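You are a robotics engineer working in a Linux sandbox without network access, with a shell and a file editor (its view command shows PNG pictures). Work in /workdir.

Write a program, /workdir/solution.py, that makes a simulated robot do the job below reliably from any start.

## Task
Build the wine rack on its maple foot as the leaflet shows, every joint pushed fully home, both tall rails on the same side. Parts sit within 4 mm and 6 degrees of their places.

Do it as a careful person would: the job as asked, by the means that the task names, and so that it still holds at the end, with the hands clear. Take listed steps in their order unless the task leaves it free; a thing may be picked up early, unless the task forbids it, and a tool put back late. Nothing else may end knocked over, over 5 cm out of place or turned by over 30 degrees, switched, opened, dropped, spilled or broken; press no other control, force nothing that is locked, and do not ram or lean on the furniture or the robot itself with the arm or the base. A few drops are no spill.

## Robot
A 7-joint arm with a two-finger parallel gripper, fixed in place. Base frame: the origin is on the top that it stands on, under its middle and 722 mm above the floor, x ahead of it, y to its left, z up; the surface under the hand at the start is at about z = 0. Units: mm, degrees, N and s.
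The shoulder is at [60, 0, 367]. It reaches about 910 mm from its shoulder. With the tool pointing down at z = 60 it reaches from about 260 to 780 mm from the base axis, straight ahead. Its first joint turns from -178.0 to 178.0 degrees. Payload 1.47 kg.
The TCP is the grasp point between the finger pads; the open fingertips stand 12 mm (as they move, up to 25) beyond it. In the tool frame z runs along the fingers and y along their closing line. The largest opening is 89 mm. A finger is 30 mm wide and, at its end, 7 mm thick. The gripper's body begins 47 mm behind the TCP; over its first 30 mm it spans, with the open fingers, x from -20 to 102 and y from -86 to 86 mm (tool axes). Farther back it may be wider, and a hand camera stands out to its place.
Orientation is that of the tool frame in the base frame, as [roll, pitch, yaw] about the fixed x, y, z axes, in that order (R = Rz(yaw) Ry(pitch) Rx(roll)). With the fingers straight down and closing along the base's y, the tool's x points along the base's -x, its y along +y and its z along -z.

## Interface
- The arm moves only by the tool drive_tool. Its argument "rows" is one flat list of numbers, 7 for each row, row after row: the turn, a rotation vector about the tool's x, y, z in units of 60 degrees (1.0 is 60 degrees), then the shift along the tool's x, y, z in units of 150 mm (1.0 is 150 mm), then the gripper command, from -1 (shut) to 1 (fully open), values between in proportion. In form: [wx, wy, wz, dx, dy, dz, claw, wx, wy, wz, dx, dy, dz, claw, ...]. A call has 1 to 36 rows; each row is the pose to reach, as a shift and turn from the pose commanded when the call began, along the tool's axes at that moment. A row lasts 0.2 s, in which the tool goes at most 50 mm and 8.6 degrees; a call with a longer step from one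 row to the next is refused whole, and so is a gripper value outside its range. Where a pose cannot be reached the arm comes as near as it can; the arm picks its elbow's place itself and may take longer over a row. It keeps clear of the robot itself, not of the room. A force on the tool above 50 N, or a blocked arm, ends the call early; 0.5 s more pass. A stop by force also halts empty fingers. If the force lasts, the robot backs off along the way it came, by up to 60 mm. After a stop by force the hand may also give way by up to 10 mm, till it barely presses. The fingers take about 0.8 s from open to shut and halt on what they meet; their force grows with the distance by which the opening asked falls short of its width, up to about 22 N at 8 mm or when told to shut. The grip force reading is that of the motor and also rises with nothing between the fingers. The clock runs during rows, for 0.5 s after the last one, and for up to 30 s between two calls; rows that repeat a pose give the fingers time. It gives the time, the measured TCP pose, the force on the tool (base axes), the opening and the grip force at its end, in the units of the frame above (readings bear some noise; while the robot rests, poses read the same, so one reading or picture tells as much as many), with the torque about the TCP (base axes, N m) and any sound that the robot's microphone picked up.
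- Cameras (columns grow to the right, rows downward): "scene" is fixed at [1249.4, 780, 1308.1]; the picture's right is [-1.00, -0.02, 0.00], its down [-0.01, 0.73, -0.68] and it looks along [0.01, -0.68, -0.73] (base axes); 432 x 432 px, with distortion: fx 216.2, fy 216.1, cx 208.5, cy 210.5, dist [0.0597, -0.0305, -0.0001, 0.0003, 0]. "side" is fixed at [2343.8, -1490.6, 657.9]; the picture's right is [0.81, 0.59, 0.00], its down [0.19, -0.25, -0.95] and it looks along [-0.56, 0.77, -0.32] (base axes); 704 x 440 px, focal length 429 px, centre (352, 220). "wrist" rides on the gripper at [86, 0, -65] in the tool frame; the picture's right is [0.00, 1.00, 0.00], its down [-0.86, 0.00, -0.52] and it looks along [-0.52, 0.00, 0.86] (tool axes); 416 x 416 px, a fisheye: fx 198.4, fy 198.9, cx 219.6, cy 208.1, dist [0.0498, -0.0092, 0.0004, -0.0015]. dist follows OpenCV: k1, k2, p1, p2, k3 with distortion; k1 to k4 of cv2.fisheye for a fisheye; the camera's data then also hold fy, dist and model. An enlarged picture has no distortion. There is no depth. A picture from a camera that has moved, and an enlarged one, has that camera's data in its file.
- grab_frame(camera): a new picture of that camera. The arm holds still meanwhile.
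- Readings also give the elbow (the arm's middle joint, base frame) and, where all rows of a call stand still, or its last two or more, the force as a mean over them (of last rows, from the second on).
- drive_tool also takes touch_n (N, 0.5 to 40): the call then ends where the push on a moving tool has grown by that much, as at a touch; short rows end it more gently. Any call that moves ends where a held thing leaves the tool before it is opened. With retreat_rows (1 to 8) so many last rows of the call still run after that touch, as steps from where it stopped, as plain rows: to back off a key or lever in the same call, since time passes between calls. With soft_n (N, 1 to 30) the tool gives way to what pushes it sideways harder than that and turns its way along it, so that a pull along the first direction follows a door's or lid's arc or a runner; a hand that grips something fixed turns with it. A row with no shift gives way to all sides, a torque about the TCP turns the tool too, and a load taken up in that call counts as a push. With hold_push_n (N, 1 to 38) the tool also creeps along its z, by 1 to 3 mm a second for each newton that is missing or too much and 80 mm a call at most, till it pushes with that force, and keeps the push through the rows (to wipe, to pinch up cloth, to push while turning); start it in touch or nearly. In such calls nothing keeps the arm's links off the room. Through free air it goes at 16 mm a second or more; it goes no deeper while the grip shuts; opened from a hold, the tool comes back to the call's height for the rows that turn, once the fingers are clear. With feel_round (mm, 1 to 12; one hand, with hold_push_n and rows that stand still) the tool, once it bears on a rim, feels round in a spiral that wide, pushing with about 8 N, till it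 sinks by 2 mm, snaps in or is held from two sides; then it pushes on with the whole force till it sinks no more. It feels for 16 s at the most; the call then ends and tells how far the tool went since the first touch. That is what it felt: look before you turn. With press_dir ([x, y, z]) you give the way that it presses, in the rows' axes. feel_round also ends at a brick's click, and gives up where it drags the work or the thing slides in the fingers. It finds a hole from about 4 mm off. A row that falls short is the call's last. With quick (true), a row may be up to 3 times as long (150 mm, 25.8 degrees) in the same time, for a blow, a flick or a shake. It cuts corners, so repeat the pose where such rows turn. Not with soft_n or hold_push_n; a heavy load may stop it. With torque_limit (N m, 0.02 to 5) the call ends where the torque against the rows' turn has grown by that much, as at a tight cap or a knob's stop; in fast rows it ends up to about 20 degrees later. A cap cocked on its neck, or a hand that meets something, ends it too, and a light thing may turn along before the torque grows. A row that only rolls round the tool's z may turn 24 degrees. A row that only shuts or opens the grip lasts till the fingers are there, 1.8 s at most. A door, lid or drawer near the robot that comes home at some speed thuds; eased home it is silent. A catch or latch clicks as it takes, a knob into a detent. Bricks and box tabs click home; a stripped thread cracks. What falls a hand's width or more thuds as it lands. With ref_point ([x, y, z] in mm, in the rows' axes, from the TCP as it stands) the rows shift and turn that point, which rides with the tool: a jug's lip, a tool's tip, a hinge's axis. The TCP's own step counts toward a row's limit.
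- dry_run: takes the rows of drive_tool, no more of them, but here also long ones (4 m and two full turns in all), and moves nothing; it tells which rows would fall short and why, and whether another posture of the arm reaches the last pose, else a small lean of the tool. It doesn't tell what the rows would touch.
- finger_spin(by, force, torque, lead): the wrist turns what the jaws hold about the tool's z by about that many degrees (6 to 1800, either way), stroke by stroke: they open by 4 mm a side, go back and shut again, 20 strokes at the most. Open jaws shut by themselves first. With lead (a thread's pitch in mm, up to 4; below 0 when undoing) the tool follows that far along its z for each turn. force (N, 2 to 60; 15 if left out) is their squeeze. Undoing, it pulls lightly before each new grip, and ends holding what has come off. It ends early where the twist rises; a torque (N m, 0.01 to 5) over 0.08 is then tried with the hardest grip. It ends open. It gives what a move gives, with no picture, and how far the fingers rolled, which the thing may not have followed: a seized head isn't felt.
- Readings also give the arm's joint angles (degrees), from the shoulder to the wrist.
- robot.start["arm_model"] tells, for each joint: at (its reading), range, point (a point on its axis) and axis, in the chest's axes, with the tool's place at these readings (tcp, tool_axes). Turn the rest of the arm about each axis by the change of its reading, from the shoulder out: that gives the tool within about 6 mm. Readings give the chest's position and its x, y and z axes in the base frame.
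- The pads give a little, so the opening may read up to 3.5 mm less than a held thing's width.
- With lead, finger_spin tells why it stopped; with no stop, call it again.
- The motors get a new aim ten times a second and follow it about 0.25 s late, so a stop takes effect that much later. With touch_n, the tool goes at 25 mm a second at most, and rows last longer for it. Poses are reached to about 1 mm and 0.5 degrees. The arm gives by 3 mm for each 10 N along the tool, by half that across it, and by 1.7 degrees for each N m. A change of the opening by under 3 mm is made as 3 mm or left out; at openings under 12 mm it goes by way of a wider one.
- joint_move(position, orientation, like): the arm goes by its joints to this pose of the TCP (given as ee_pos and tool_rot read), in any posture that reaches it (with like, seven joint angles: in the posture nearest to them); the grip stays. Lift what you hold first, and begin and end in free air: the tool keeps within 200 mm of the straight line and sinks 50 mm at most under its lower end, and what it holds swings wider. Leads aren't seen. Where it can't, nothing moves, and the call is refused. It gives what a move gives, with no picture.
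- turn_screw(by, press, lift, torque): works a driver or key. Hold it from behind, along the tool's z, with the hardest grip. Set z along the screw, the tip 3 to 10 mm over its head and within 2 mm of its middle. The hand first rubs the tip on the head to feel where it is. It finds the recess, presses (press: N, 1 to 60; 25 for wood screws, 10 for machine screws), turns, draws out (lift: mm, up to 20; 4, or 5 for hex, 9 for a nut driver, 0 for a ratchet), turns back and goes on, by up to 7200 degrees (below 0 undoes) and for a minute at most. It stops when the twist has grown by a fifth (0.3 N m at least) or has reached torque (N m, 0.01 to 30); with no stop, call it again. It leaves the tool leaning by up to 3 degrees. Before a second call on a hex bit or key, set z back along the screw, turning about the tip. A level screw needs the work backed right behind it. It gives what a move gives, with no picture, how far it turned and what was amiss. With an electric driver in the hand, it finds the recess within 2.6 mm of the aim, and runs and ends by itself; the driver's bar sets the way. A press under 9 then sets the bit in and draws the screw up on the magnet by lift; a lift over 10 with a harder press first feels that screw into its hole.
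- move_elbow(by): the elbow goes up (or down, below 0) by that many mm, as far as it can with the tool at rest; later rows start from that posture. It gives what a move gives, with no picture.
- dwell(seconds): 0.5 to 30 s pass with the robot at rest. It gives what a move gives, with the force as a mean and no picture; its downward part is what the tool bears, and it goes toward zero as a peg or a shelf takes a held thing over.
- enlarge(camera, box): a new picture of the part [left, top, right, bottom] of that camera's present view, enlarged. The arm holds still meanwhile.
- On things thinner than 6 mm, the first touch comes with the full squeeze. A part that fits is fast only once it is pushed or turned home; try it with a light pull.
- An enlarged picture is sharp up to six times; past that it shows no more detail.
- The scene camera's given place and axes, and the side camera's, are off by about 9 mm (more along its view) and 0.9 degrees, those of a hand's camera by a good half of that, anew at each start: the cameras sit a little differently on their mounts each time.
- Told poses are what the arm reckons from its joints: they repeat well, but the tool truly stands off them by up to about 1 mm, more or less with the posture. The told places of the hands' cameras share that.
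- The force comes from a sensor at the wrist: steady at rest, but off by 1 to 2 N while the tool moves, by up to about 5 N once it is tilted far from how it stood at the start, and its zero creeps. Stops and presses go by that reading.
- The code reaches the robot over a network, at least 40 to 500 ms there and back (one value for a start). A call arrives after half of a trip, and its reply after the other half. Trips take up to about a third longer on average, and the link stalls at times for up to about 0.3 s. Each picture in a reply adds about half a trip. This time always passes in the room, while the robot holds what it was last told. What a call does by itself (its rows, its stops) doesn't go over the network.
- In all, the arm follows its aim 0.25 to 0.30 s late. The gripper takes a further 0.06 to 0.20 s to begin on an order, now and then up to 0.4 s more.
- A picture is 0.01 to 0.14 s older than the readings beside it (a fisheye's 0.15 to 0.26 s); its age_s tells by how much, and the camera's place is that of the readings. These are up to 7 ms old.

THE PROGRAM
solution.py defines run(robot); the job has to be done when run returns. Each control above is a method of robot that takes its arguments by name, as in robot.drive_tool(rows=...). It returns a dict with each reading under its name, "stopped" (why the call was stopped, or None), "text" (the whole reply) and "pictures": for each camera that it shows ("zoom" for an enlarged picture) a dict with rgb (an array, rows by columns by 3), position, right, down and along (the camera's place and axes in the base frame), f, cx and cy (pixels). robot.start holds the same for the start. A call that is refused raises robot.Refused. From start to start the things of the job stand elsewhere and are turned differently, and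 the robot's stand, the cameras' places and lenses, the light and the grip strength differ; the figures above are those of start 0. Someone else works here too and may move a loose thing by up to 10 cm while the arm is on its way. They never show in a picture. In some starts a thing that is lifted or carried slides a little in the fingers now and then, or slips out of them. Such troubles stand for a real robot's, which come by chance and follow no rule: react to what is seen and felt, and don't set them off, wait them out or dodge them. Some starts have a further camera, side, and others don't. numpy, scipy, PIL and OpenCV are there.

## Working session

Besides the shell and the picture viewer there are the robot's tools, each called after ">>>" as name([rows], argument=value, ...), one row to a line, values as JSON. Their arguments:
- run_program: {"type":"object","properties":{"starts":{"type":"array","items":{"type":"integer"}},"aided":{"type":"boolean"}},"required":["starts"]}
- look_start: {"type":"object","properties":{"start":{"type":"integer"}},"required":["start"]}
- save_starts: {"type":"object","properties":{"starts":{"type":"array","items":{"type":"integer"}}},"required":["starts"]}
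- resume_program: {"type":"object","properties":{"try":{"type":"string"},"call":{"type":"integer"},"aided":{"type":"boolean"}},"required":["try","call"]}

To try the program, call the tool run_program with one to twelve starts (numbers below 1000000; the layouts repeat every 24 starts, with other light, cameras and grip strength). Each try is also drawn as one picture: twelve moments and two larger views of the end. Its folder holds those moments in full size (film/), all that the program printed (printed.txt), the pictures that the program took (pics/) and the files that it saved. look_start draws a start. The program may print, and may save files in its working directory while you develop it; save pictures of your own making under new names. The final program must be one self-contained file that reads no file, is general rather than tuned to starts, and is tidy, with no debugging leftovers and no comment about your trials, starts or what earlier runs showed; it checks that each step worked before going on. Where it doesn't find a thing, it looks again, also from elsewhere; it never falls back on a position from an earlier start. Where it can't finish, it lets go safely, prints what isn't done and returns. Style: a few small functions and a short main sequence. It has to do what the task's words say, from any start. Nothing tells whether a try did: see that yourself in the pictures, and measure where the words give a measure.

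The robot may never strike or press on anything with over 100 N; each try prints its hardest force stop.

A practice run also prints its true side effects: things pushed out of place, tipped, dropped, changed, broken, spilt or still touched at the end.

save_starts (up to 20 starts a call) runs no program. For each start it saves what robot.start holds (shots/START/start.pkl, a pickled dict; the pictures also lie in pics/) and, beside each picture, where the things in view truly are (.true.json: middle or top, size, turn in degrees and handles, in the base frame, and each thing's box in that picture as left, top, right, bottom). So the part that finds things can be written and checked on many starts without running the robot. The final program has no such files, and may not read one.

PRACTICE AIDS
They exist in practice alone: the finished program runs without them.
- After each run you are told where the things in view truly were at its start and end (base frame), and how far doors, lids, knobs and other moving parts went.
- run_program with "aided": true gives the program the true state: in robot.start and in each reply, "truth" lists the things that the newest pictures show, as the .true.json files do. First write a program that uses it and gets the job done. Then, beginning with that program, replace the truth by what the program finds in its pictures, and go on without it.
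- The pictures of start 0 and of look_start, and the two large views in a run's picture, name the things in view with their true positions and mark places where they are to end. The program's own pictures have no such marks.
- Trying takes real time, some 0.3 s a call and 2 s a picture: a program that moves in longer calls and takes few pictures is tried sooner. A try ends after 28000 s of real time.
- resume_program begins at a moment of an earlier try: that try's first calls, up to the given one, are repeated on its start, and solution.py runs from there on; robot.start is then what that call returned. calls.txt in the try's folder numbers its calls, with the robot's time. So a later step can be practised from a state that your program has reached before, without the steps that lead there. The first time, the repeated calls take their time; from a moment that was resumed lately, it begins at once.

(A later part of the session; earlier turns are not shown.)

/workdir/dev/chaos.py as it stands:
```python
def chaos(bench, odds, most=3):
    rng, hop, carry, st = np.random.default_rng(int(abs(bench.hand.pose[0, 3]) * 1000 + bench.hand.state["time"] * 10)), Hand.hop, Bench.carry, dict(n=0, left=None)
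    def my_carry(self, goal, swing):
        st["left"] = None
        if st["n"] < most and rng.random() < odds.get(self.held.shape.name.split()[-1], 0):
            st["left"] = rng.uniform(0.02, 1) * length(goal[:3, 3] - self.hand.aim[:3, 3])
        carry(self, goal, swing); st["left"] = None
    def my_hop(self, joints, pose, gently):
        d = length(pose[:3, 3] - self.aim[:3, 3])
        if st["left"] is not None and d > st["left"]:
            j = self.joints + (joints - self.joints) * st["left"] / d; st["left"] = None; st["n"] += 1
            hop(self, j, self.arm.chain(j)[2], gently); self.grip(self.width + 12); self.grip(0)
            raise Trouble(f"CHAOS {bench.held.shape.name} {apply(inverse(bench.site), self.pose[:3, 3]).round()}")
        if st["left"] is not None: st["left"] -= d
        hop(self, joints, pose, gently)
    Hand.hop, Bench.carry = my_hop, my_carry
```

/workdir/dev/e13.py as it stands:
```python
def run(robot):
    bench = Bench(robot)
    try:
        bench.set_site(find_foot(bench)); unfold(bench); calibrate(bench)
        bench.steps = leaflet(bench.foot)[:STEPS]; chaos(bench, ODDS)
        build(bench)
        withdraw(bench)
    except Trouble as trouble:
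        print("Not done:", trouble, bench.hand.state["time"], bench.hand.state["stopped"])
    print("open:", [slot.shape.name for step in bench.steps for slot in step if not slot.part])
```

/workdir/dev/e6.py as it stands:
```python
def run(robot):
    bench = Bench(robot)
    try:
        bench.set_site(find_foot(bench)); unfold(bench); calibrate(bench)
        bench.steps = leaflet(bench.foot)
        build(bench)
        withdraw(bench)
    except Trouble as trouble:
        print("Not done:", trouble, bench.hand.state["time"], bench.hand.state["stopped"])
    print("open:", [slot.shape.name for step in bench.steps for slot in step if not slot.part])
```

```bash
cd /workdir; ls; ls dev; wc -l dev/p[0-9]_*.py dev/e6.py dev/chaos.py dev/e13.py; cat dev/mk.sh dev/sm.sh dev/rs.sh
```

```text
dev
pics
runs
shots
solution.py
start0
a.py
base.py
cam.py
chaos.py
ck.py
dbg.py
e1.py
e10.py
e11.py
e12.py
e13.py
e2.py
e3.py
e4.py
e5.py
e6.py
e7.py
e8.py
e9.py
fake.py
leaflets.json
lg.sh
lib.py
mk.sh
mont.py
mount2.npy
old
p0_geometry.py
p1_robot.py
p2_shapes.py
p3_vision.py
p4_bench.py
p5_survey.py
p6_handling.py
p7_work.py
p9_debug.py
rs.sh
s1.py
s2.py
s3.py
s4.py
s5.py
s6.py
sm.sh
st.py
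sub.py
t1.py
t10.py
t11.py
t12.py
t13.py
t14.py
t15.py
t16.py
t17.py
t18.py
t19.py
t2.py
t20.py
t21.py
t22.py
t23.py
t24.py
t25.py
t26.py
t27.py
t28.py
t29.py
t3.py
t30.py
t31.py
t32.py
t33.py
t34.py
t35.py
t4.py
t5.py
t6.py
t7.py
t8.py
t9.py
t_ik.py
  140 dev/p0_geometry.py
  177 dev/p1_robot.py
  136 dev/p2_shapes.py
  210 dev/p3_vision.py
  225 dev/p4_bench.py
  140 dev/p5_survey.py
  275 dev/p6_handling.py
  258 dev/p7_work.py
   24 dev/p9_debug.py
   10 dev/e6.py
   16 dev/chaos.py
   10 dev/e13.py
 1621 total
#!/bin/bash
# usage: mk.sh extra.py  -> solution.py = library + extra
cd /workdir; cat dev/p[0-9]_*.py > dev/lib.py; cat dev/lib.py "$@" > solution.py
#!/bin/bash
# summary of a run's logs
for d in /workdir/runs/$1_start*; do echo "== ${d##*/} $(grep -c joint_move $d/calls.txt) hops"; grep "^posture\|REFUSED\|TROUBLE\|^-----" $d/log.txt | sed 's/  */ /g; s/\[ /[/g; s/; the commanded.*one//' | cut -c1-${2:-150}; done
#!/bin/bash
# rs.sh RUN TIME [main]: build a solution that goes on from the first 'fit' checkpoint at or after TIME; prints the call number
cd /workdir; f=$(ls runs/$1/*_fit.pkl | awk -F/ -v t=$2 '{split($3,a,"_"); if (a[1]+0>=t) {print; exit}}'); t=$(basename $f | cut -d_ -f1)
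dev/mk.sh ${3:-dev/e12.py}; echo "PATH = '/workdir/$f'" >> solution.py
echo $f $(awk -v t=$t '$2<=t+0.06{n=$1} END{print "call",n}' runs/$1/calls.txt)
```

```bash
cd /workdir/dev; cat p0_geometry.py p1_robot.py
```

```text
"""Builds the wine rack: lower rails, posts, runners, upper rails, finials. Units: mm, degrees, N."""
from collections import namedtuple
from copy import copy
from functools import lru_cache
from itertools import accumulate, compress, islice, product

import cv2
import numpy as np
from scipy.ndimage import gaussian_filter, map_coordinates
from scipy.optimize import least_squares
from scipy.sparse.csgraph import dijkstra
from scipy.spatial.transform import Rotation

X, Y, Z = np.eye(3)
inverse = np.linalg.inv
length = np.linalg.norm


class Trouble(Exception):
    """A step did not go as it should."""


# ---------------------------------------------------------------- geometry

def frame(at=(0, 0, 0), yaw=0.0, pitch=0.0, roll=0.0):
    """A 4 x 4 pose from a place and angles."""
    pose = np.eye(4)
    pose[:3, :3] = Rotation.from_euler("xyz", [roll, pitch, yaw], degrees=True).as_matrix()
    pose[:3, 3] = at
    return pose


def angles_of(pose):
    """Roll, pitch and yaw."""
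    return Rotation.from_matrix(pose[:3, :3]).as_euler("xyz", degrees=True)


def nudge(step):
    """A pose from a shift and a rotation vector."""
    pose = np.eye(4)
    pose[:3, :3] = cv2.Rodrigues(np.radians(np.asarray(step[3:], float)))[0]
    pose[:3, 3] = step[:3]
    return pose


def between(a, b):
    """The shift and rotation vector that lead from pose a to pose b, in a's axes."""
    relative = inverse(a) @ b
    return np.r_[relative[:3, 3], Rotation.from_matrix(relative[:3, :3]).as_rotvec(degrees=True)]


def apply(pose, points):
    return np.asarray(points, float) @ pose[:3, :3].T + pose[:3, 3]


def shifted(pose, by):
    pose = pose.copy()
    pose[:3, 3] += by
    return pose


def raised(pose, by):
    return shifted(pose, Z * by)


def backed(tool, by):
    return tool @ frame(-Z * by)


def unit(v):
    return v / np.maximum(length(v, axis=-1, keepdims=True), 1e-9)


def heading(v):
    return np.degrees(np.arctan2(v[1], v[0]))


def wrap(angle):
    return (angle + 180) % 360 - 180


def downward(at, yaw, pitch=0.0):
    """A tool pose with the camera's side towards yaw; pitch swings the fingers to that side."""
    return frame(at, yaw, roll=180) @ frame(pitch=pitch)


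def box(x, y, z):
    """A box from its spans, as the pose of its middle and its half sizes."""
    spans = np.array([x, y, z], float)
    return frame(spans.mean(1)), np.ptp(spans, axis=1) / 2


def around(at, half):
    return frame(at), np.full(3, float(half))


def moved_boxes(pose, boxes):
    return [(pose @ middle, half) for middle, half in boxes]


def skin(boxes, gap):
    """Points spread over the faces of boxes."""
    points = []
    for middle, half in boxes:
        grid = np.stack(np.meshgrid(*[np.linspace(-h, h, int(2 * h / gap) + 2) for h in half]), -1).reshape(-1, 3)
        points.append(apply(middle, grid[np.isclose(np.abs(grid), half).any(1)]))
    return np.concatenate(points)


def nearby(boxes, points, reach):
    """The boxes that come within a reach of the span of the points."""
    if not boxes or not len(points):
        return []
    middles, halves = (np.array(column) for column in zip(*boxes))
    centres, spans = middles[:, :3, 3], np.einsum("nij,nj->ni", np.abs(middles[:, :3, :3]), halves) + reach
    return list(compress(boxes, (np.maximum(points.min(0) - centres, centres - points.max(0)) < spans).all(1)))


def clearance(points, boxes, most):
    """The least distance from the points to the boxes, up to a most that is of interest."""
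    for middle, half in nearby(boxes, points, most):
        gaps = np.maximum(np.abs((points - middle[:3, 3]) @ middle[:3, :3]) - half, 0)
        most = min(most, np.sqrt(np.einsum("ij,ij->i", gaps, gaps).min()))
    return most


def clear(points, boxes, margin):
    return clearance(points, boxes, margin) >= margin


def hidden(eye, points, boxes):
    """Which of the points have a box between them and the eye."""
    behind, sights = np.zeros(len(points), bool), (points - eye).T
    for middle, half in nearby(boxes, np.vstack([eye, points]), 0):
        origin, rates = (eye - middle[:3, 3]) @ middle[:3, :3], 1 / (middle[:3, :3].T @ sights + 1e-9)
        through, either_side = -origin[:, None] * rates, half[:, None] * np.abs(rates)
        behind |= np.maximum((through - either_side).max(0), 0) < np.minimum((through + either_side).min(0), 0.995)
    return behind


# ---------------------------------------------------------------- the robot

PAD_HALF = 15
SWINGS = (0, -28, 28, -42, 42)  # how the elbow may be tilted aside, the best first
STAND = [box((-110, 110), (-100, 100), (0, 68)), box((-130, 138), (-133, 218), (68, 101)), box((-10, 130), (-70, 70), (101, 430))]
MAST, MAST_ROOM = (-95, 185), 112  # the pole on the robot's stand, and how far the elbow has to keep from it
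PALM = [box((-22, 22), (-52, 52), (-60, -45)), box((-38, 38), (-52, 52), (-150, -60)),
        box((-58, -32), (-22, 22), (-122, -80)), box((-45, 45), (-45, 45), (-290, -150))]
CAMERA_MOUNT = [box((72, 108), (-15, 15), (-100, -55)), box((38, 90), (-15, 15), (-135, -95))]


def fingertip(width):
    """How far the fingers stand beyond the TCP at an opening."""
    return 24.5 - 12.5 * (width / 89) ** 2.7


@lru_cache(maxsize=None)
def finger_boxes(width):
    tip, boxes = fingertip(width), []
    for half, thick, z in ((PAD_HALF, 7, (tip - 10, tip)), (16, 13, (tip - 38, tip - 10)),
                           (14, 28, (tip - 55, tip - 38)), (14, 47, (-90, tip - 55))):
        boxes += [box((-half, half), (side * width / 2, side * (width / 2 + thick)), z) for side in (-1, 1)]
    return boxes


@lru_cache(maxsize=None)
def finger_skin(width):
    return skin(finger_boxes(width), 8)


BODY_SKIN = skin(PALM + CAMERA_MOUNT, 14)


class Arm:
    """Kinematics. Postures keep the elbow ahead of the shoulder or low, away from what is behind the robot."""

    def __init__(self, start):
        model = start["arm_model"]
        chest, tool = np.eye(4), np.eye(4)
        chest[:3, :3], chest[:3, 3] = np.transpose(start["chest axes"]), start["chest position"]
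        tool[:3, :3], tool[:3, 3] = Rotation.from_matrix(np.transpose(model["tool_axes"])).as_matrix(), model["tcp"]
        self.zero, self.tool = np.array(model["at"]), chest @ tool
        self.points, self.axes = apply(chest, model["point"]), unit(np.array(model["axis"]) @ chest[:3, :3].T)
        self.twists = np.zeros((7, 4, 4))
        self.twists[:, :3, :3] = np.cross(np.eye(3), self.axes[:, None])
        self.twists[:, :3, 3] = np.cross(self.points, self.axes)
        self.low, self.high = np.array(model["range"]).T + [[12], [-12]]
        self.low[[1, 2, 3, 5]], self.high[2] = (-12, -120, 30, -45), 120  # no elbow far back or stretched out
        self.shoulder, self.shelf = self.points[1], frame([0, 0, 700])

    def chain(self, joints):
        """Each joint's point and axis, and the tool's pose."""
        angles = np.radians(joints - self.zero)[:, None, None]
        links = np.eye(4) + np.sin(angles) * self.twists + (1 - np.cos(angles)) * self.twists @ self.twists
        poses = np.array(list(accumulate(links, np.matmul)))
        points, axes = (np.einsum("nij,nj->ni", poses[:, :3, :3], v) for v in (self.points, self.axes))
        return points + poses[:, :3, 3], axes, poses[-1] @ self.tool

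    def solve(self, pose, swing):
        """Joint angles that come nearest to a pose with the elbow's axis tilted by swing, and whether they reach it."""
        bearing = heading(apply(pose, [0, 0, -230]) - self.shoulder)
        twist, third = np.clip(wrap(bearing - heading(pose[:3, 1]) - 90), -150, 150), 80 * np.sign(swing)
        joints = np.array([bearing - third, 25, third, 110, 0, 60, twist])
        for _ in range(20):
            points, axes, tool = self.chain(joints)
            miss = np.r_[pose[:3, 3] - tool[:3, 3], 200 * cv2.Rodrigues(pose[:3, :3] @ tool[:3, :3].T)[0].ravel()]
            slopes = np.radians(np.c_[np.cross(axes, tool[:3, 3] - points), 200 * axes])
            tilting = np.cross(axes, axes[3])[:, 2] * (np.arange(7) < 3) if swing else np.eye(7)[2]
            tilt = np.degrees(axes[3, 2]) if swing else joints[2]
            rows = np.vstack([slopes.T, 0.03 * tilting, 0.005 * np.eye(7)[4], 0.02 * np.eye(7)])
            step = np.linalg.solve(rows.T @ rows, rows[:8].T @ np.r_[miss, 0.03 * (swing - tilt), -0.005 * joints[4]])
            last, joints = joints, np.clip(joints + step * min(1, 25 / np.abs(step).max()), self.low, self.high)
            if np.abs(joints - last).max() < 0.2:
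                break
        return joints, length(miss) < 1

    def posture(self, pose, swing=0):
        """Joint angles for a pose that keep the elbow off the shelf, or None."""
        joints, reached = self.solve(pose, swing)
        return joints if reached and self.elbow_room(joints) > (70 if swing else 55) else None

    def hops(self, start, end):
        """Postures on the way to an end, so close that moving the joints evenly or the tool evenly comes to the same."""
        halfway, span = (start + end) / 2, np.abs(end - start).max()
        first, middle, last = (self.chain(joints)[2] for joints in (start, halfway, end))
        roll, pitch, yaw = angles_of(first) + wrap(angles_of(last) - angles_of(first)) / 2
        gap = between(middle, frame((first + last)[:3, 3] / 2, yaw, pitch, roll))
        if span < 15 or (span < 120 and length(gap[:3]) < 14 and length(gap[3:]) < 4):
            return [end]
        return self.hops(start, halfway) + self.hops(halfway, end)

    def swing_of(self, joints):
        tilt = np.degrees(self.chain(joints)[1][3, 2])
        return min(SWINGS, key=lambda swing: abs(swing - tilt))

    def elbow_room(self, joints):
        """How far the elbow and the root of the forearm are ahead of the shelf's lower front edge, or under it."""
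        points, axes, _ = self.chain(joints)
        if length(points[3, :2] - MAST) < MAST_ROOM:
            return 0
        root = points[4] + axes[4] * ((points[3] - points[4]) @ axes[4] + 40)
        ahead, _, above = apply(inverse(self.shelf), [points[3] - 90 * axes[3], points[3] + 45 * axes[3], root]).T
        return np.hypot(np.maximum(ahead, 0), np.minimum(above, 0)).min()


class Hand:
    """The robot's controls in terms of absolute poses; aim is the pose that was commanded last."""

    def __init__(self, robot):
        self.robot, self.state, self.arm = robot, robot.start, Arm(robot.start)
        self.aim, self.claw = self.pose, 1.0

    @property
    def pose(self):
        roll, pitch, yaw = self.state["tool_rot"]
        return frame(self.state["ee_pos"], yaw, pitch, roll)

    @property
    def joints(self):
        return np.array(self.state["joint angles"])

    @property
    def width(self):
        return self.state["grip_width"]

    @property
    def force(self):
        return np.array(self.state["ft_force"])

    def drive(self, poses, **options):
        """One row for each pose. Tells whether the call was stopped."""
        steps = [between(self.aim, pose) for pose in poses]
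        rows = [float(v) for step in steps for v in (*step[3:] / 60, *step[:3] / 150, self.claw)]
        self.state = self.robot.drive_tool(rows=rows, **options)
        self.aim = self.pose if self.state["stopped"] else poses[-1]
        return bool(self.state["stopped"])

    def move(self, *goals, pace=30.0, rest=0, **options):
        """Straight lines through the goals. Tells whether the tool was stopped on the way."""
        poses = [self.aim]
        for goal in goals:
            start, step = poses[-1], between(poses[-1], goal)
            count = int(np.ceil(max(length(step[:3]) / pace, length(step[3:]) / 6, 1)))
            poses += [start @ nudge(step * i / count) for i in range(1, count + 1)]
        poses = poses[1:] + [poses[-1]] * rest
        return any(self.drive(poses[i:i + 36], **options) for i in range(0, len(poses), 36))

    def rest(self):
        self.state = self.robot.dwell(seconds=0.5)

    def grip(self, width):
        self.claw = float(np.clip(width / 44.4 - 1, -1, 1))
        self.drive([self.aim] * 5)

    def hop(self, joints, pose, gently):
        """Gentle moves are made by rows, but only where the elbow has room to stray."""
        if gently and all(self.arm.elbow_room(ends) > 90 and not self.arm.swing_of(ends) for ends in (self.joints, joints)):
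            self.move(pose, pace=18)
            log("gentle", (self.joints - joints).round(), self.arm.elbow_room(joints), self.arm.elbow_room(self.joints))  # DEBUG
        else:
            self.state = self.robot.joint_move(position=pose[:3, 3].tolist(), orientation=angles_of(pose).tolist(), like=joints.tolist())
            self.aim = self.pose if self.state["stopped"] else pose
        if self.state["stopped"]:
            raise Trouble(f"the arm was stopped on its way: {self.state['stopped']}")

    def swing(self, end, goal=None, gently=False):
        """Goes to a posture, in which goal is the tool's exact pose. Tells whether the robot found a way."""
        try:
            for joints in self.arm.hops(self.joints, end):
                self.hop(joints, goal if joints is end and goal is not None else self.arm.chain(joints)[2], gently)
                if abs(self.arm.elbow_room(self.joints) - self.arm.elbow_room(joints)) > 12: log("posture", joints, self.joints, self.arm.elbow_room(joints), self.arm.elbow_room(self.joints))  # DEBUG
        except self.robot.Refused:
            log("REFUSED", self.joints.round(), joints.round())  # DEBUG
            return False
        return True
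```

```bash
cd /workdir/dev; mkdir -p old/v069 && cp p[0-9]_*.py e6.py old/v069/; cat p2_shapes.py p3_vision.py
```

```text
# ---------------------------------------------------------------- the parts
# A part's origin is the middle of its underside, x runs along it and z is up.
# An edge is a set of rows: point, tangent, and the normals of the two faces that meet there.

def spaced(a, b, gap=3.0):
    count = max(1, round(length(b - a) / gap))
    return a + np.outer((np.arange(count) + 0.5) / count, b - a)


def edge_rows(points, tangent, face, other):
    return np.stack(np.broadcast_arrays(points, tangent, face, other), 1)


def moved_edges(pose, edges):
    turned = edges @ pose[:3, :3].T
    turned[:, 0] += pose[:3, 3]
    return turned


def slab_edges(profile, thickness):
    """The edges of a board that is cut to a profile in x and z."""
    corners = np.array([[x, 0, z] for x, z in profile], float)
    runs = unit(np.diff(corners, axis=0))
    faces, half, rows = np.cross(runs, Y), Y * thickness / 2, []
    for i, (run, face) in enumerate(zip(runs, faces)):
        rows += [edge_rows(spaced(corners[i], corners[i + 1]) + side * half, run, face, side * Y) for side in (-1, 1)]
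        if i and faces[i - 1] @ run < -0.5:
            rows.append(edge_rows(spaced(corners[i] - 0.8 * half, corners[i] + 0.8 * half, 1.5), Y, faces[i - 1], face))
    return np.concatenate(rows)


def radials(gap):
    angles = np.radians(np.arange(0, 360, gap))
    return np.c_[np.cos(angles), np.sin(angles), 0 * angles]


def rim_edges(centre, radius, face, wall):
    """A level circle between a flat face and a round wall, whose normal is given as outward and upward."""
    out = radials(7.5 if radius > 8 else 15)
    return edge_rows(centre + radius * out, np.cross(Z, out), face, out * wall[0] + Z * wall[1])


def lathe_surface(*profiles):
    """Points and normals, ring by ring, of a part that is turned to profiles of radius and height."""
    rings = []
    for corners in map(np.array, profiles):
        for a, b in zip(corners, corners[1:]):
            inward, up = unit(b - a)
            rings += [[radius * radials(6) + z * Z, up * radials(6) - inward * Z] for radius, z in spaced(a, b)]
    return np.swapaxes(rings, 0, 1)


def mirrored(corners):
    return [(-x, z) for x, z in corners[::-1]]


def rail_edges(height, half, depth):
    radius = (half ** 2 + depth ** 2) / (2 * depth)
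    angles = np.linspace(-1, 1, 13) * np.arcsin(half / radius)
    top = [(x + radius * np.sin(a), height - depth + radius * (1 - np.cos(a))) for x in (-84.6, 0, 84.6) for a in angles]
    end = [(144.7, height), (152.7, height - 8.5), (152.7, 0), (144, 0), (144, 13), (116, 13), (116, 0), (0, 0)]
    return slab_edges(mirrored(end) + top + end, 12)


def bar_edges():
    end = [(53.5, 26), (53.5, 13), (66.5, 13), (66.5, 26), (110, 26), (110, 0), (0, 0)]
    holes = [rim_edges([x, 0, 13 + 13 * up], 5.5, up * Z, (0, up)) for x, up in product((-93, 93), (-1, 1))]
    return np.concatenate([slab_edges(mirrored(end) + end, 24), *holes])


class Shape:
    """Boxes to keep clear of, and what to see a part by: its hue, its edges and, if it is turned, its round surface."""

    def __init__(self, name, boxes, hue=None, edges=None, surface=None):
        self.name, self.boxes, self.hue, self.edges, self.surface = name, boxes, hue, edges, surface
        self.skin, self.turned = skin(boxes, 8), surface is not None
        self.height, self.radius = self.skin[:, 2].max(), self.skin[:, 1].max()
        self.centre = Z * self.height / 2

    @property
    def top_edges(self):
        return self.edges[self.edges[:, 0, 2] > self.height - 0.2]

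    def outline(self, eye, up):
        """Points, tangents and outward directions of the edges and contours that the eye sees, in the part's frame.
        The lower edges of a board are left out, as they lie among its shadows."""
        facing, out = np.einsum("nij,nj->ni", self.edges[:, 2:], unit(eye - self.edges[:, 0])), unit(self.edges[:, 2:].sum(1))
        seen = (facing.max(1) > 0.12) & ((facing.min(1) > 0.1) | (facing.min(1) < 0.02)) & (self.turned | (out @ up > -0.3))
        rows = [np.stack([self.edges[seen, 0], self.edges[seen, 1], out[seen]])]
        if self.turned:
            front = np.pad((self.surface[1] * (eye - self.surface[0])).sum(2) > 0, ((1, 1), (0, 0)), "edge")
            within = front[2:] & front[:-2] & (np.roll(front, 1, 1) & np.roll(front, -1, 1))[1:-1]
            points, normals = self.surface[:, front[1:-1] & ~within]
            rows.append([points, unit(np.cross(normals, eye - points)), normals])
        return np.concatenate(rows, 1)


# A hue is the least and the most of green over red and of blue over red, where the board counts as grey.
RED, WALNUT, MAPLE = ((0, 0), (0.55, 0.6)), ((0.5, 0), (0.87, 0.9)), ((0.92, 0.79), (1, 0.93))
RAIL_X, POST_X, BAR_Y, STOREY = 60, 93, 130, 121
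TALL = Shape("tall rail", [box((-153, 153), (-6, 6), (0, 66.6))], WALNUT, rail_edges(66.6, 16, 14.6))
LOW = Shape("low rail", [box((-153, 153), (-6, 6), (0, 47))], WALNUT, rail_edges(47, 31.7, 13.7))
RUNNER = Shape("runner", [box((-110, 110), (-12, 12), (0, 26))], MAPLE, bar_edges())
BAR = Shape("bar of the foot", RUNNER.boxes, MAPLE, RUNNER.top_edges)
FOOT = Shape("foot", [box((-110, 110), (y - 12, y + 12), (0, 26)) for y in (-BAR_Y, BAR_Y)] + [box((-25, 25), (-118, 118), (0, 14))],
             MAPLE, np.concatenate([moved_edges(frame(y * Y), BAR.edges) for y in (-BAR_Y, BAR_Y)]))
POST = Shape("post", [box((-11.3, 11.3), (-11.3, 11.3), (16, 111)), box((-5, 5), (-5, 5), (0, 150))], WALNUT,
             np.concatenate([rim_edges(16 * Z, 9.9, -Z, (1, 0)), rim_edges(111 * Z, 9.9, Z, (1, 0)),
                             rim_edges(150 * Z, 3.2, Z, (0.83, 0.55))]),
             lathe_surface([(9.8, 16), (11.3, 63.5), (9.8, 111)], [(4.9, 122), (4.9, 146)]))
FINIAL = Shape("finial", [box((-12, 12), (-12, 12), (0, 30))], RED,
               np.concatenate([rim_edges(0 * Z, 12, -Z, (1, 0)), rim_edges(0 * Z, 5.4, -Z, (0, -1))]),
               lathe_surface([(12, 0)] + [(12 * np.cos(a), 14 + 16 * np.sin(a)) for a in np.radians(range(0, 90, 8))]))


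class Part:
    def __init__(self, shape, pose):
        self.shape, self.pose, self.fitted = shape, pose, False

    @property
    def boxes(self):
        return moved_boxes(self.pose, self.shape.boxes)

    @property
    def skin(self):
        return apply(self.pose, self.shape.skin)

    @property
    def middle(self):
        return apply(self.pose, self.shape.centre)

    @property
    def upright(self):
        return self.pose[2, 2] > 0.9


# ---------------------------------------------------------------- seeing

CELL, VOXEL, SWELL = 2.5, 5, 0.25

Fit = namedtuple("Fit", "pose support evidence")  # the share of a part's edge points that are in place; how many more are than not


class View:
    """A picture with its lens, the camera's pose, and the boxes that block its sight."""

    def __init__(self, picture, camera, blockers):
        self.image = cv2.GaussianBlur(picture["rgb"].astype(np.float32), (0, 0), 0.7)
        self.camera, self.blockers = camera, blockers
        self.focal = np.array([picture["f"], picture.get("fy", picture["f"])])
        self.centre = np.array([picture["cx"], picture["cy"]]) - 0.5
        self.fisheye = picture["dist"] if picture.get("model") == "fisheye" else None

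    def project(self, points, camera=None):
        camera = self.camera if camera is None else camera
        local = (points - camera[:3, 3]) @ camera[:3, :3]
        if self.fisheye is None:
            scale = 1 / np.maximum(local[..., 2], 1e-3)
        else:
            radius = np.maximum(np.hypot(local[..., 0], local[..., 1]), 1e-6)
            angle = np.minimum(np.arctan2(radius, local[..., 2]), 1.6)
            scale = angle * np.polyval([*self.fisheye[::-1], 1], angle ** 2) / radius
        return local[..., :2] * scale[..., None] * self.focal + self.centre

    def shows(self, points, others=()):
        eye, pixels = self.camera[:3, 3], self.project(points)
        seen = ((pixels > 3) & (pixels < np.array(self.image.shape[1::-1]) - 4)).all(-1)
        seen &= unit(points - eye) @ self.camera[:3, 2] > 0.48
        seen[seen] = ~hidden(eye, points[seen], [*self.blockers, *others])
        return seen

    def covers(self, grid):
        """What it shows of a grid, judged at every third point."""
        coarse = self.shows(grid[1::3, 1::3]).astype(np.uint8)
        return cv2.resize(coarse, grid.shape[1::-1], interpolation=cv2.INTER_NEAREST)

    def sample(self, pixels):
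        grid = pixels.astype(np.float32)
        return cv2.remap(self.image, grid[..., 0], grid[..., 1], cv2.INTER_LINEAR)


def told_pose(picture):
    pose = frame(picture["position"])
    pose[:3, :3] = Rotation.from_matrix(np.transpose([picture["right"], picture["down"], picture["along"]])).as_matrix()
    return pose


class Eye:
    """The hand's camera; mount is how it truly sits, relative to its told place on the tool."""

    def __init__(self, hand):
        self.hand, self.mount, self.fixtures = hand, np.eye(4), []
        picture = hand.robot.start["pictures"]["wrist"]
        self.place = inverse(hand.pose) @ told_pose(picture)
        self.lens = self.view(picture)

    def view(self, picture):
        tool, blockers = self.hand.pose, finger_boxes(round(self.hand.width)) + PALM[:2]
        return View(picture, tool @ self.place @ self.mount, moved_boxes(tool, blockers) + self.fixtures)

    def wide(self):
        self.hand.rest()
        return self.view(self.hand.robot.grab_frame(camera="wrist")["pictures"]["wrist"])

    def close(self, points):
        """An enlarged picture round the points."""
        pixels = self.lens.project(np.asarray(points), self.hand.pose @ self.place @ self.mount).clip(0, 416)
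        low, high = pixels.min(0), pixels.max(0)
        half = np.clip((high - low).max() / 2 + 8, 35, 130)
        centre = np.clip((low + high) / 2, half, 416 - half)
        window = [int(v) for v in (*(centre - half), *(centre + half))]
        return self.view(self.hand.robot.enlarge(camera="wrist", box=window)["pictures"]["zoom"])


def match_edges(view, points, tangents, reach):
    """For each model point the best edge across it: pixel, normal, pixels per mm, and whether there is one."""
    pixels = view.project(points)
    along = unit(view.project(points + 0.1 * tangents) - pixels)
    normal = along[:, ::-1] * [1, -1]
    across = unit(np.cross(tangents, points - view.camera[:3, 3]))
    scale = length(view.project(points + across) - pixels, axis=1)
    window = np.maximum(reach * scale, 2.0)[:, None]
    offsets = np.arange(-np.ceil(window.max()) - 2, np.ceil(window.max()) + 2.1, 0.5)
    line = pixels[:, None] + offsets[:, None] * normal[:, None]
    colours = sum(view.sample(line + k * along[:, None]) for k in (-2, -1, 0, 1, 2)) / 5
    slope = length(colours[:, 4:] - colours[:, :-4], axis=2) / 2 / np.sqrt((colours[:, 2:-2].mean(2) + 20) / 120)
    offsets = offsets[2:-2]
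    peak = (slope[:, 1:-1] >= slope[:, :-2]) & (slope[:, 1:-1] > slope[:, 2:])
    nearness = np.clip(1 - 0.7 * (offsets[1:-1] / window) ** 2, 0, 1) * (np.abs(offsets[1:-1]) <= window)
    merit = peak * np.sqrt(slope[:, 1:-1]) * nearness
    rows, best = np.arange(len(points)), merit.argmax(1) + 1
    left, top, right = (slope[rows, best + k] for k in (-1, 0, 1))
    offset = offsets[best] + 0.25 * (left - right) / np.minimum(left - 2 * top + right, -1e-6)
    found = (merit.max(1) > 0) & (top > 2.5)
    return pixels + np.where(found, offset, 0)[:, None] * normal, normal, scale, found


def refine(shape, pose, views, slack, reaches=(5, 3, 2, 1, 1), others=(), pivot=0 * Z, debug=None):
    """Fits a part to the edges in the views. slack is how far each coordinate of its pose is in doubt, turning about
    pivot; a seventh unknown is how much stouter it looks. Gives a Fit."""
    prior, step = np.array([*slack, SWELL], float), np.zeros(7)
    free, centred, back = np.flatnonzero(prior), pose @ frame(pivot), frame(-np.asarray(pivot))

    def misses(trial):
        part = centred @ nudge(trial[:6]) @ back
        return np.concatenate([((view.project(apply(part, points + trial[6] * out)) - pixels) * normal).sum(1) / size
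                               for view, points, out, pixels, normal, size, _ in matches])

    for reach in reaches:
        matches = []
        for view in views:
            outline = shape.outline(apply(inverse(pose), view.camera[:3, 3]), pose[2, :3])
            points, tangents, out = outline[:, view.shows(apply(pose, outline[0]), others)]
            if len(points) > 3:
                found = match_edges(view, apply(pose, points + step[6] * out), tangents @ pose[:3, :3].T, reach)
                matches.append((view, points, out, *found))
        if not matches:
            return Fit(pose, 0.0, -np.inf)
        scale, found = (np.concatenate([match[k] for match in matches]) for k in (5, 6))
        spread, miss = np.maximum(0.3 * reach, 0.6 / scale), misses(step)
        slopes = np.transpose([(misses(step + 0.01 * np.eye(7)[k]) - miss) / 0.01 for k in free])
        for _ in range(4):
            weight = found / (1 + (miss / spread) ** 2) ** 2 / spread ** 2 / 4
            change = np.linalg.solve(slopes.T * weight @ slopes + np.diag(prior[free] ** -2),
                                     -slopes.T @ (weight * miss) - step[free] * prior[free] ** -2)
            step[free] += change
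            miss = miss + slopes @ change
        pose = centred @ nudge(step[:6]) @ back
    good = found & (np.abs(miss) < np.maximum(0.6, 1.2 / scale))
    if debug is not None: debug.update(matches=matches, miss=miss, good=good, pose=pose, found=found, swell=step[6])  # DEBUG
    return Fit(pose, float(good.sum() / (len(good) + 3)), 2 * good.sum() - len(good))


def level_grid(area, height, border=0):
    """Points at one height over an area, which is a box, and over a border of so many cells round it."""
    middle, half = area
    x, y = np.meshgrid(*(CELL * np.arange(-n, n + 1) for n in (half[:2] / CELL).astype(int) + border))
    return apply(middle, np.dstack([x, y, np.full_like(x, height - middle[2, 3])]))


def edge_field(view, grid):
    """The directions of the edges in a view, laid onto a level grid as doubled angles, and what it shows of it."""
    image, seen = cv2.GaussianBlur(view.sample(view.project(grid)), (0, 0), 0.6), view.covers(grid)
    gx, gy = (cv2.Sobel(image, cv2.CV_32F, k, 1 - k) / 8 for k in (1, 0))
    xx, yy, xy = (gx * gx).sum(2), (gy * gy).sum(2), (gx * gy).sum(2)
    field = np.dstack([xx - yy, 2 * xy]) / (xx + yy + 0.6 * (image.mean(2) + 20))[..., None]
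    return cv2.GaussianBlur(field * seen[..., None], (0, 0), 0.7), seen


def peaks(score, count, apart):
    """Rows and columns of the highest scores."""
    score, found = score.astype(np.float32), []
    for _ in range(count):
        found.append(np.unravel_index(score.argmax(), score.shape))
        cv2.circle(score, (int(found[-1][1]), int(found[-1][0])), apart, -1, -1)
    return found


def by_edges(shape, views, area, base, count):
    """Upright poses on a level base at which the shape's top edges fit the views best, with their scores."""
    edges, yaws = shape.top_edges, np.arange(0, 180, 2.0)
    pad = int(length(edges[:, 0, :2], axis=1).max() / CELL) + 2
    grid = level_grid(area, base + shape.height, pad)
    fields, seen = zip(*(edge_field(view, grid) for view in views))
    field, scores = (sum(fields) / np.maximum(sum(seen), 1)[..., None]).astype(np.float32), []
    for yaw in yaws:
        turned = moved_edges(frame(yaw=yaw), edges)
        cells = np.round(turned[:, 0, :2] / CELL).astype(int) + pad
        angle = 2 * np.arctan2(turned[:, 1, 1], turned[:, 1, 0])
        stencil = np.zeros((2 * pad + 1, 2 * pad + 1, 2), np.float32)
        np.add.at(stencil, (cells[:, 1], cells[:, 0]), -np.c_[np.cos(angle), np.sin(angle)] / len(edges))
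        scores.append(cv2.matchTemplate(field, stencil, cv2.TM_CCORR))
    score, yaw = np.max(scores, 0), yaws[np.argmax(scores, 0)] + heading(area[0][:3, 0])
    return [(frame([*grid[row + pad, column + pad, :2], base], yaw[row, column]), float(score[row, column]))
            for row, column in peaks(score, count, 3)]


def by_colour(shape, volume, count):
    """Middles and angles (roll, pitch, yaw) at which a shape best fills a volume, found by a swarm of guesses."""
    core, random = skin([(middle, half - 4) for middle, half in shape.boxes], 14) - shape.centre, np.random.default_rng(0)
    spread, volume = [0, 90, 180] if shape.turned else [90, 30, 180], volume.copy()

    def cells(states, points):
        turned = Rotation.from_euler("xyz", states[:, 3:], degrees=True).as_matrix() @ points.T
        return np.moveaxis(turned + states[:, :3, None], 1, 0) / VOXEL

    def scores(states):
        return map_coordinates(smooth, cells(states, core), order=1).mean(1)
    for _ in range(count):
        smooth = gaussian_filter(volume, 0.7)
        seeds = np.argwhere(smooth > 0.25) * VOXEL
        if not len(seeds):
            return
        states = np.c_[random.choice(seeds, 2000), random.uniform(-1, 1, (2000, 3)) * spread]
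        score = scores(states)
        for size in np.geomspace(10, 1, 30):
            trials = states + random.normal(size=states.shape) * size * [1, 1, 1, 2 * (not shape.turned), 0.7, 0.7]
            states, score = np.r_[states, trials], np.r_[score, scores(trials)]
            best = np.argsort(-score)[:int(150 * size)]
            states, score = states[best], score[best]
        log("swarm", shape.name, states[0], score[0])  # DEBUG
        taken = np.round(cells(states[:1], np.r_[core, shape.skin - shape.centre])[:, 0]).astype(int)
        for step in product((-1, 0, 1), repeat=3):
            volume.flat[np.ravel_multi_index(taken + np.c_[list(step)], volume.shape, "clip")] = 0
        if score[0] > 0.1:
            yield states[0, :3], states[0, 3:]
```

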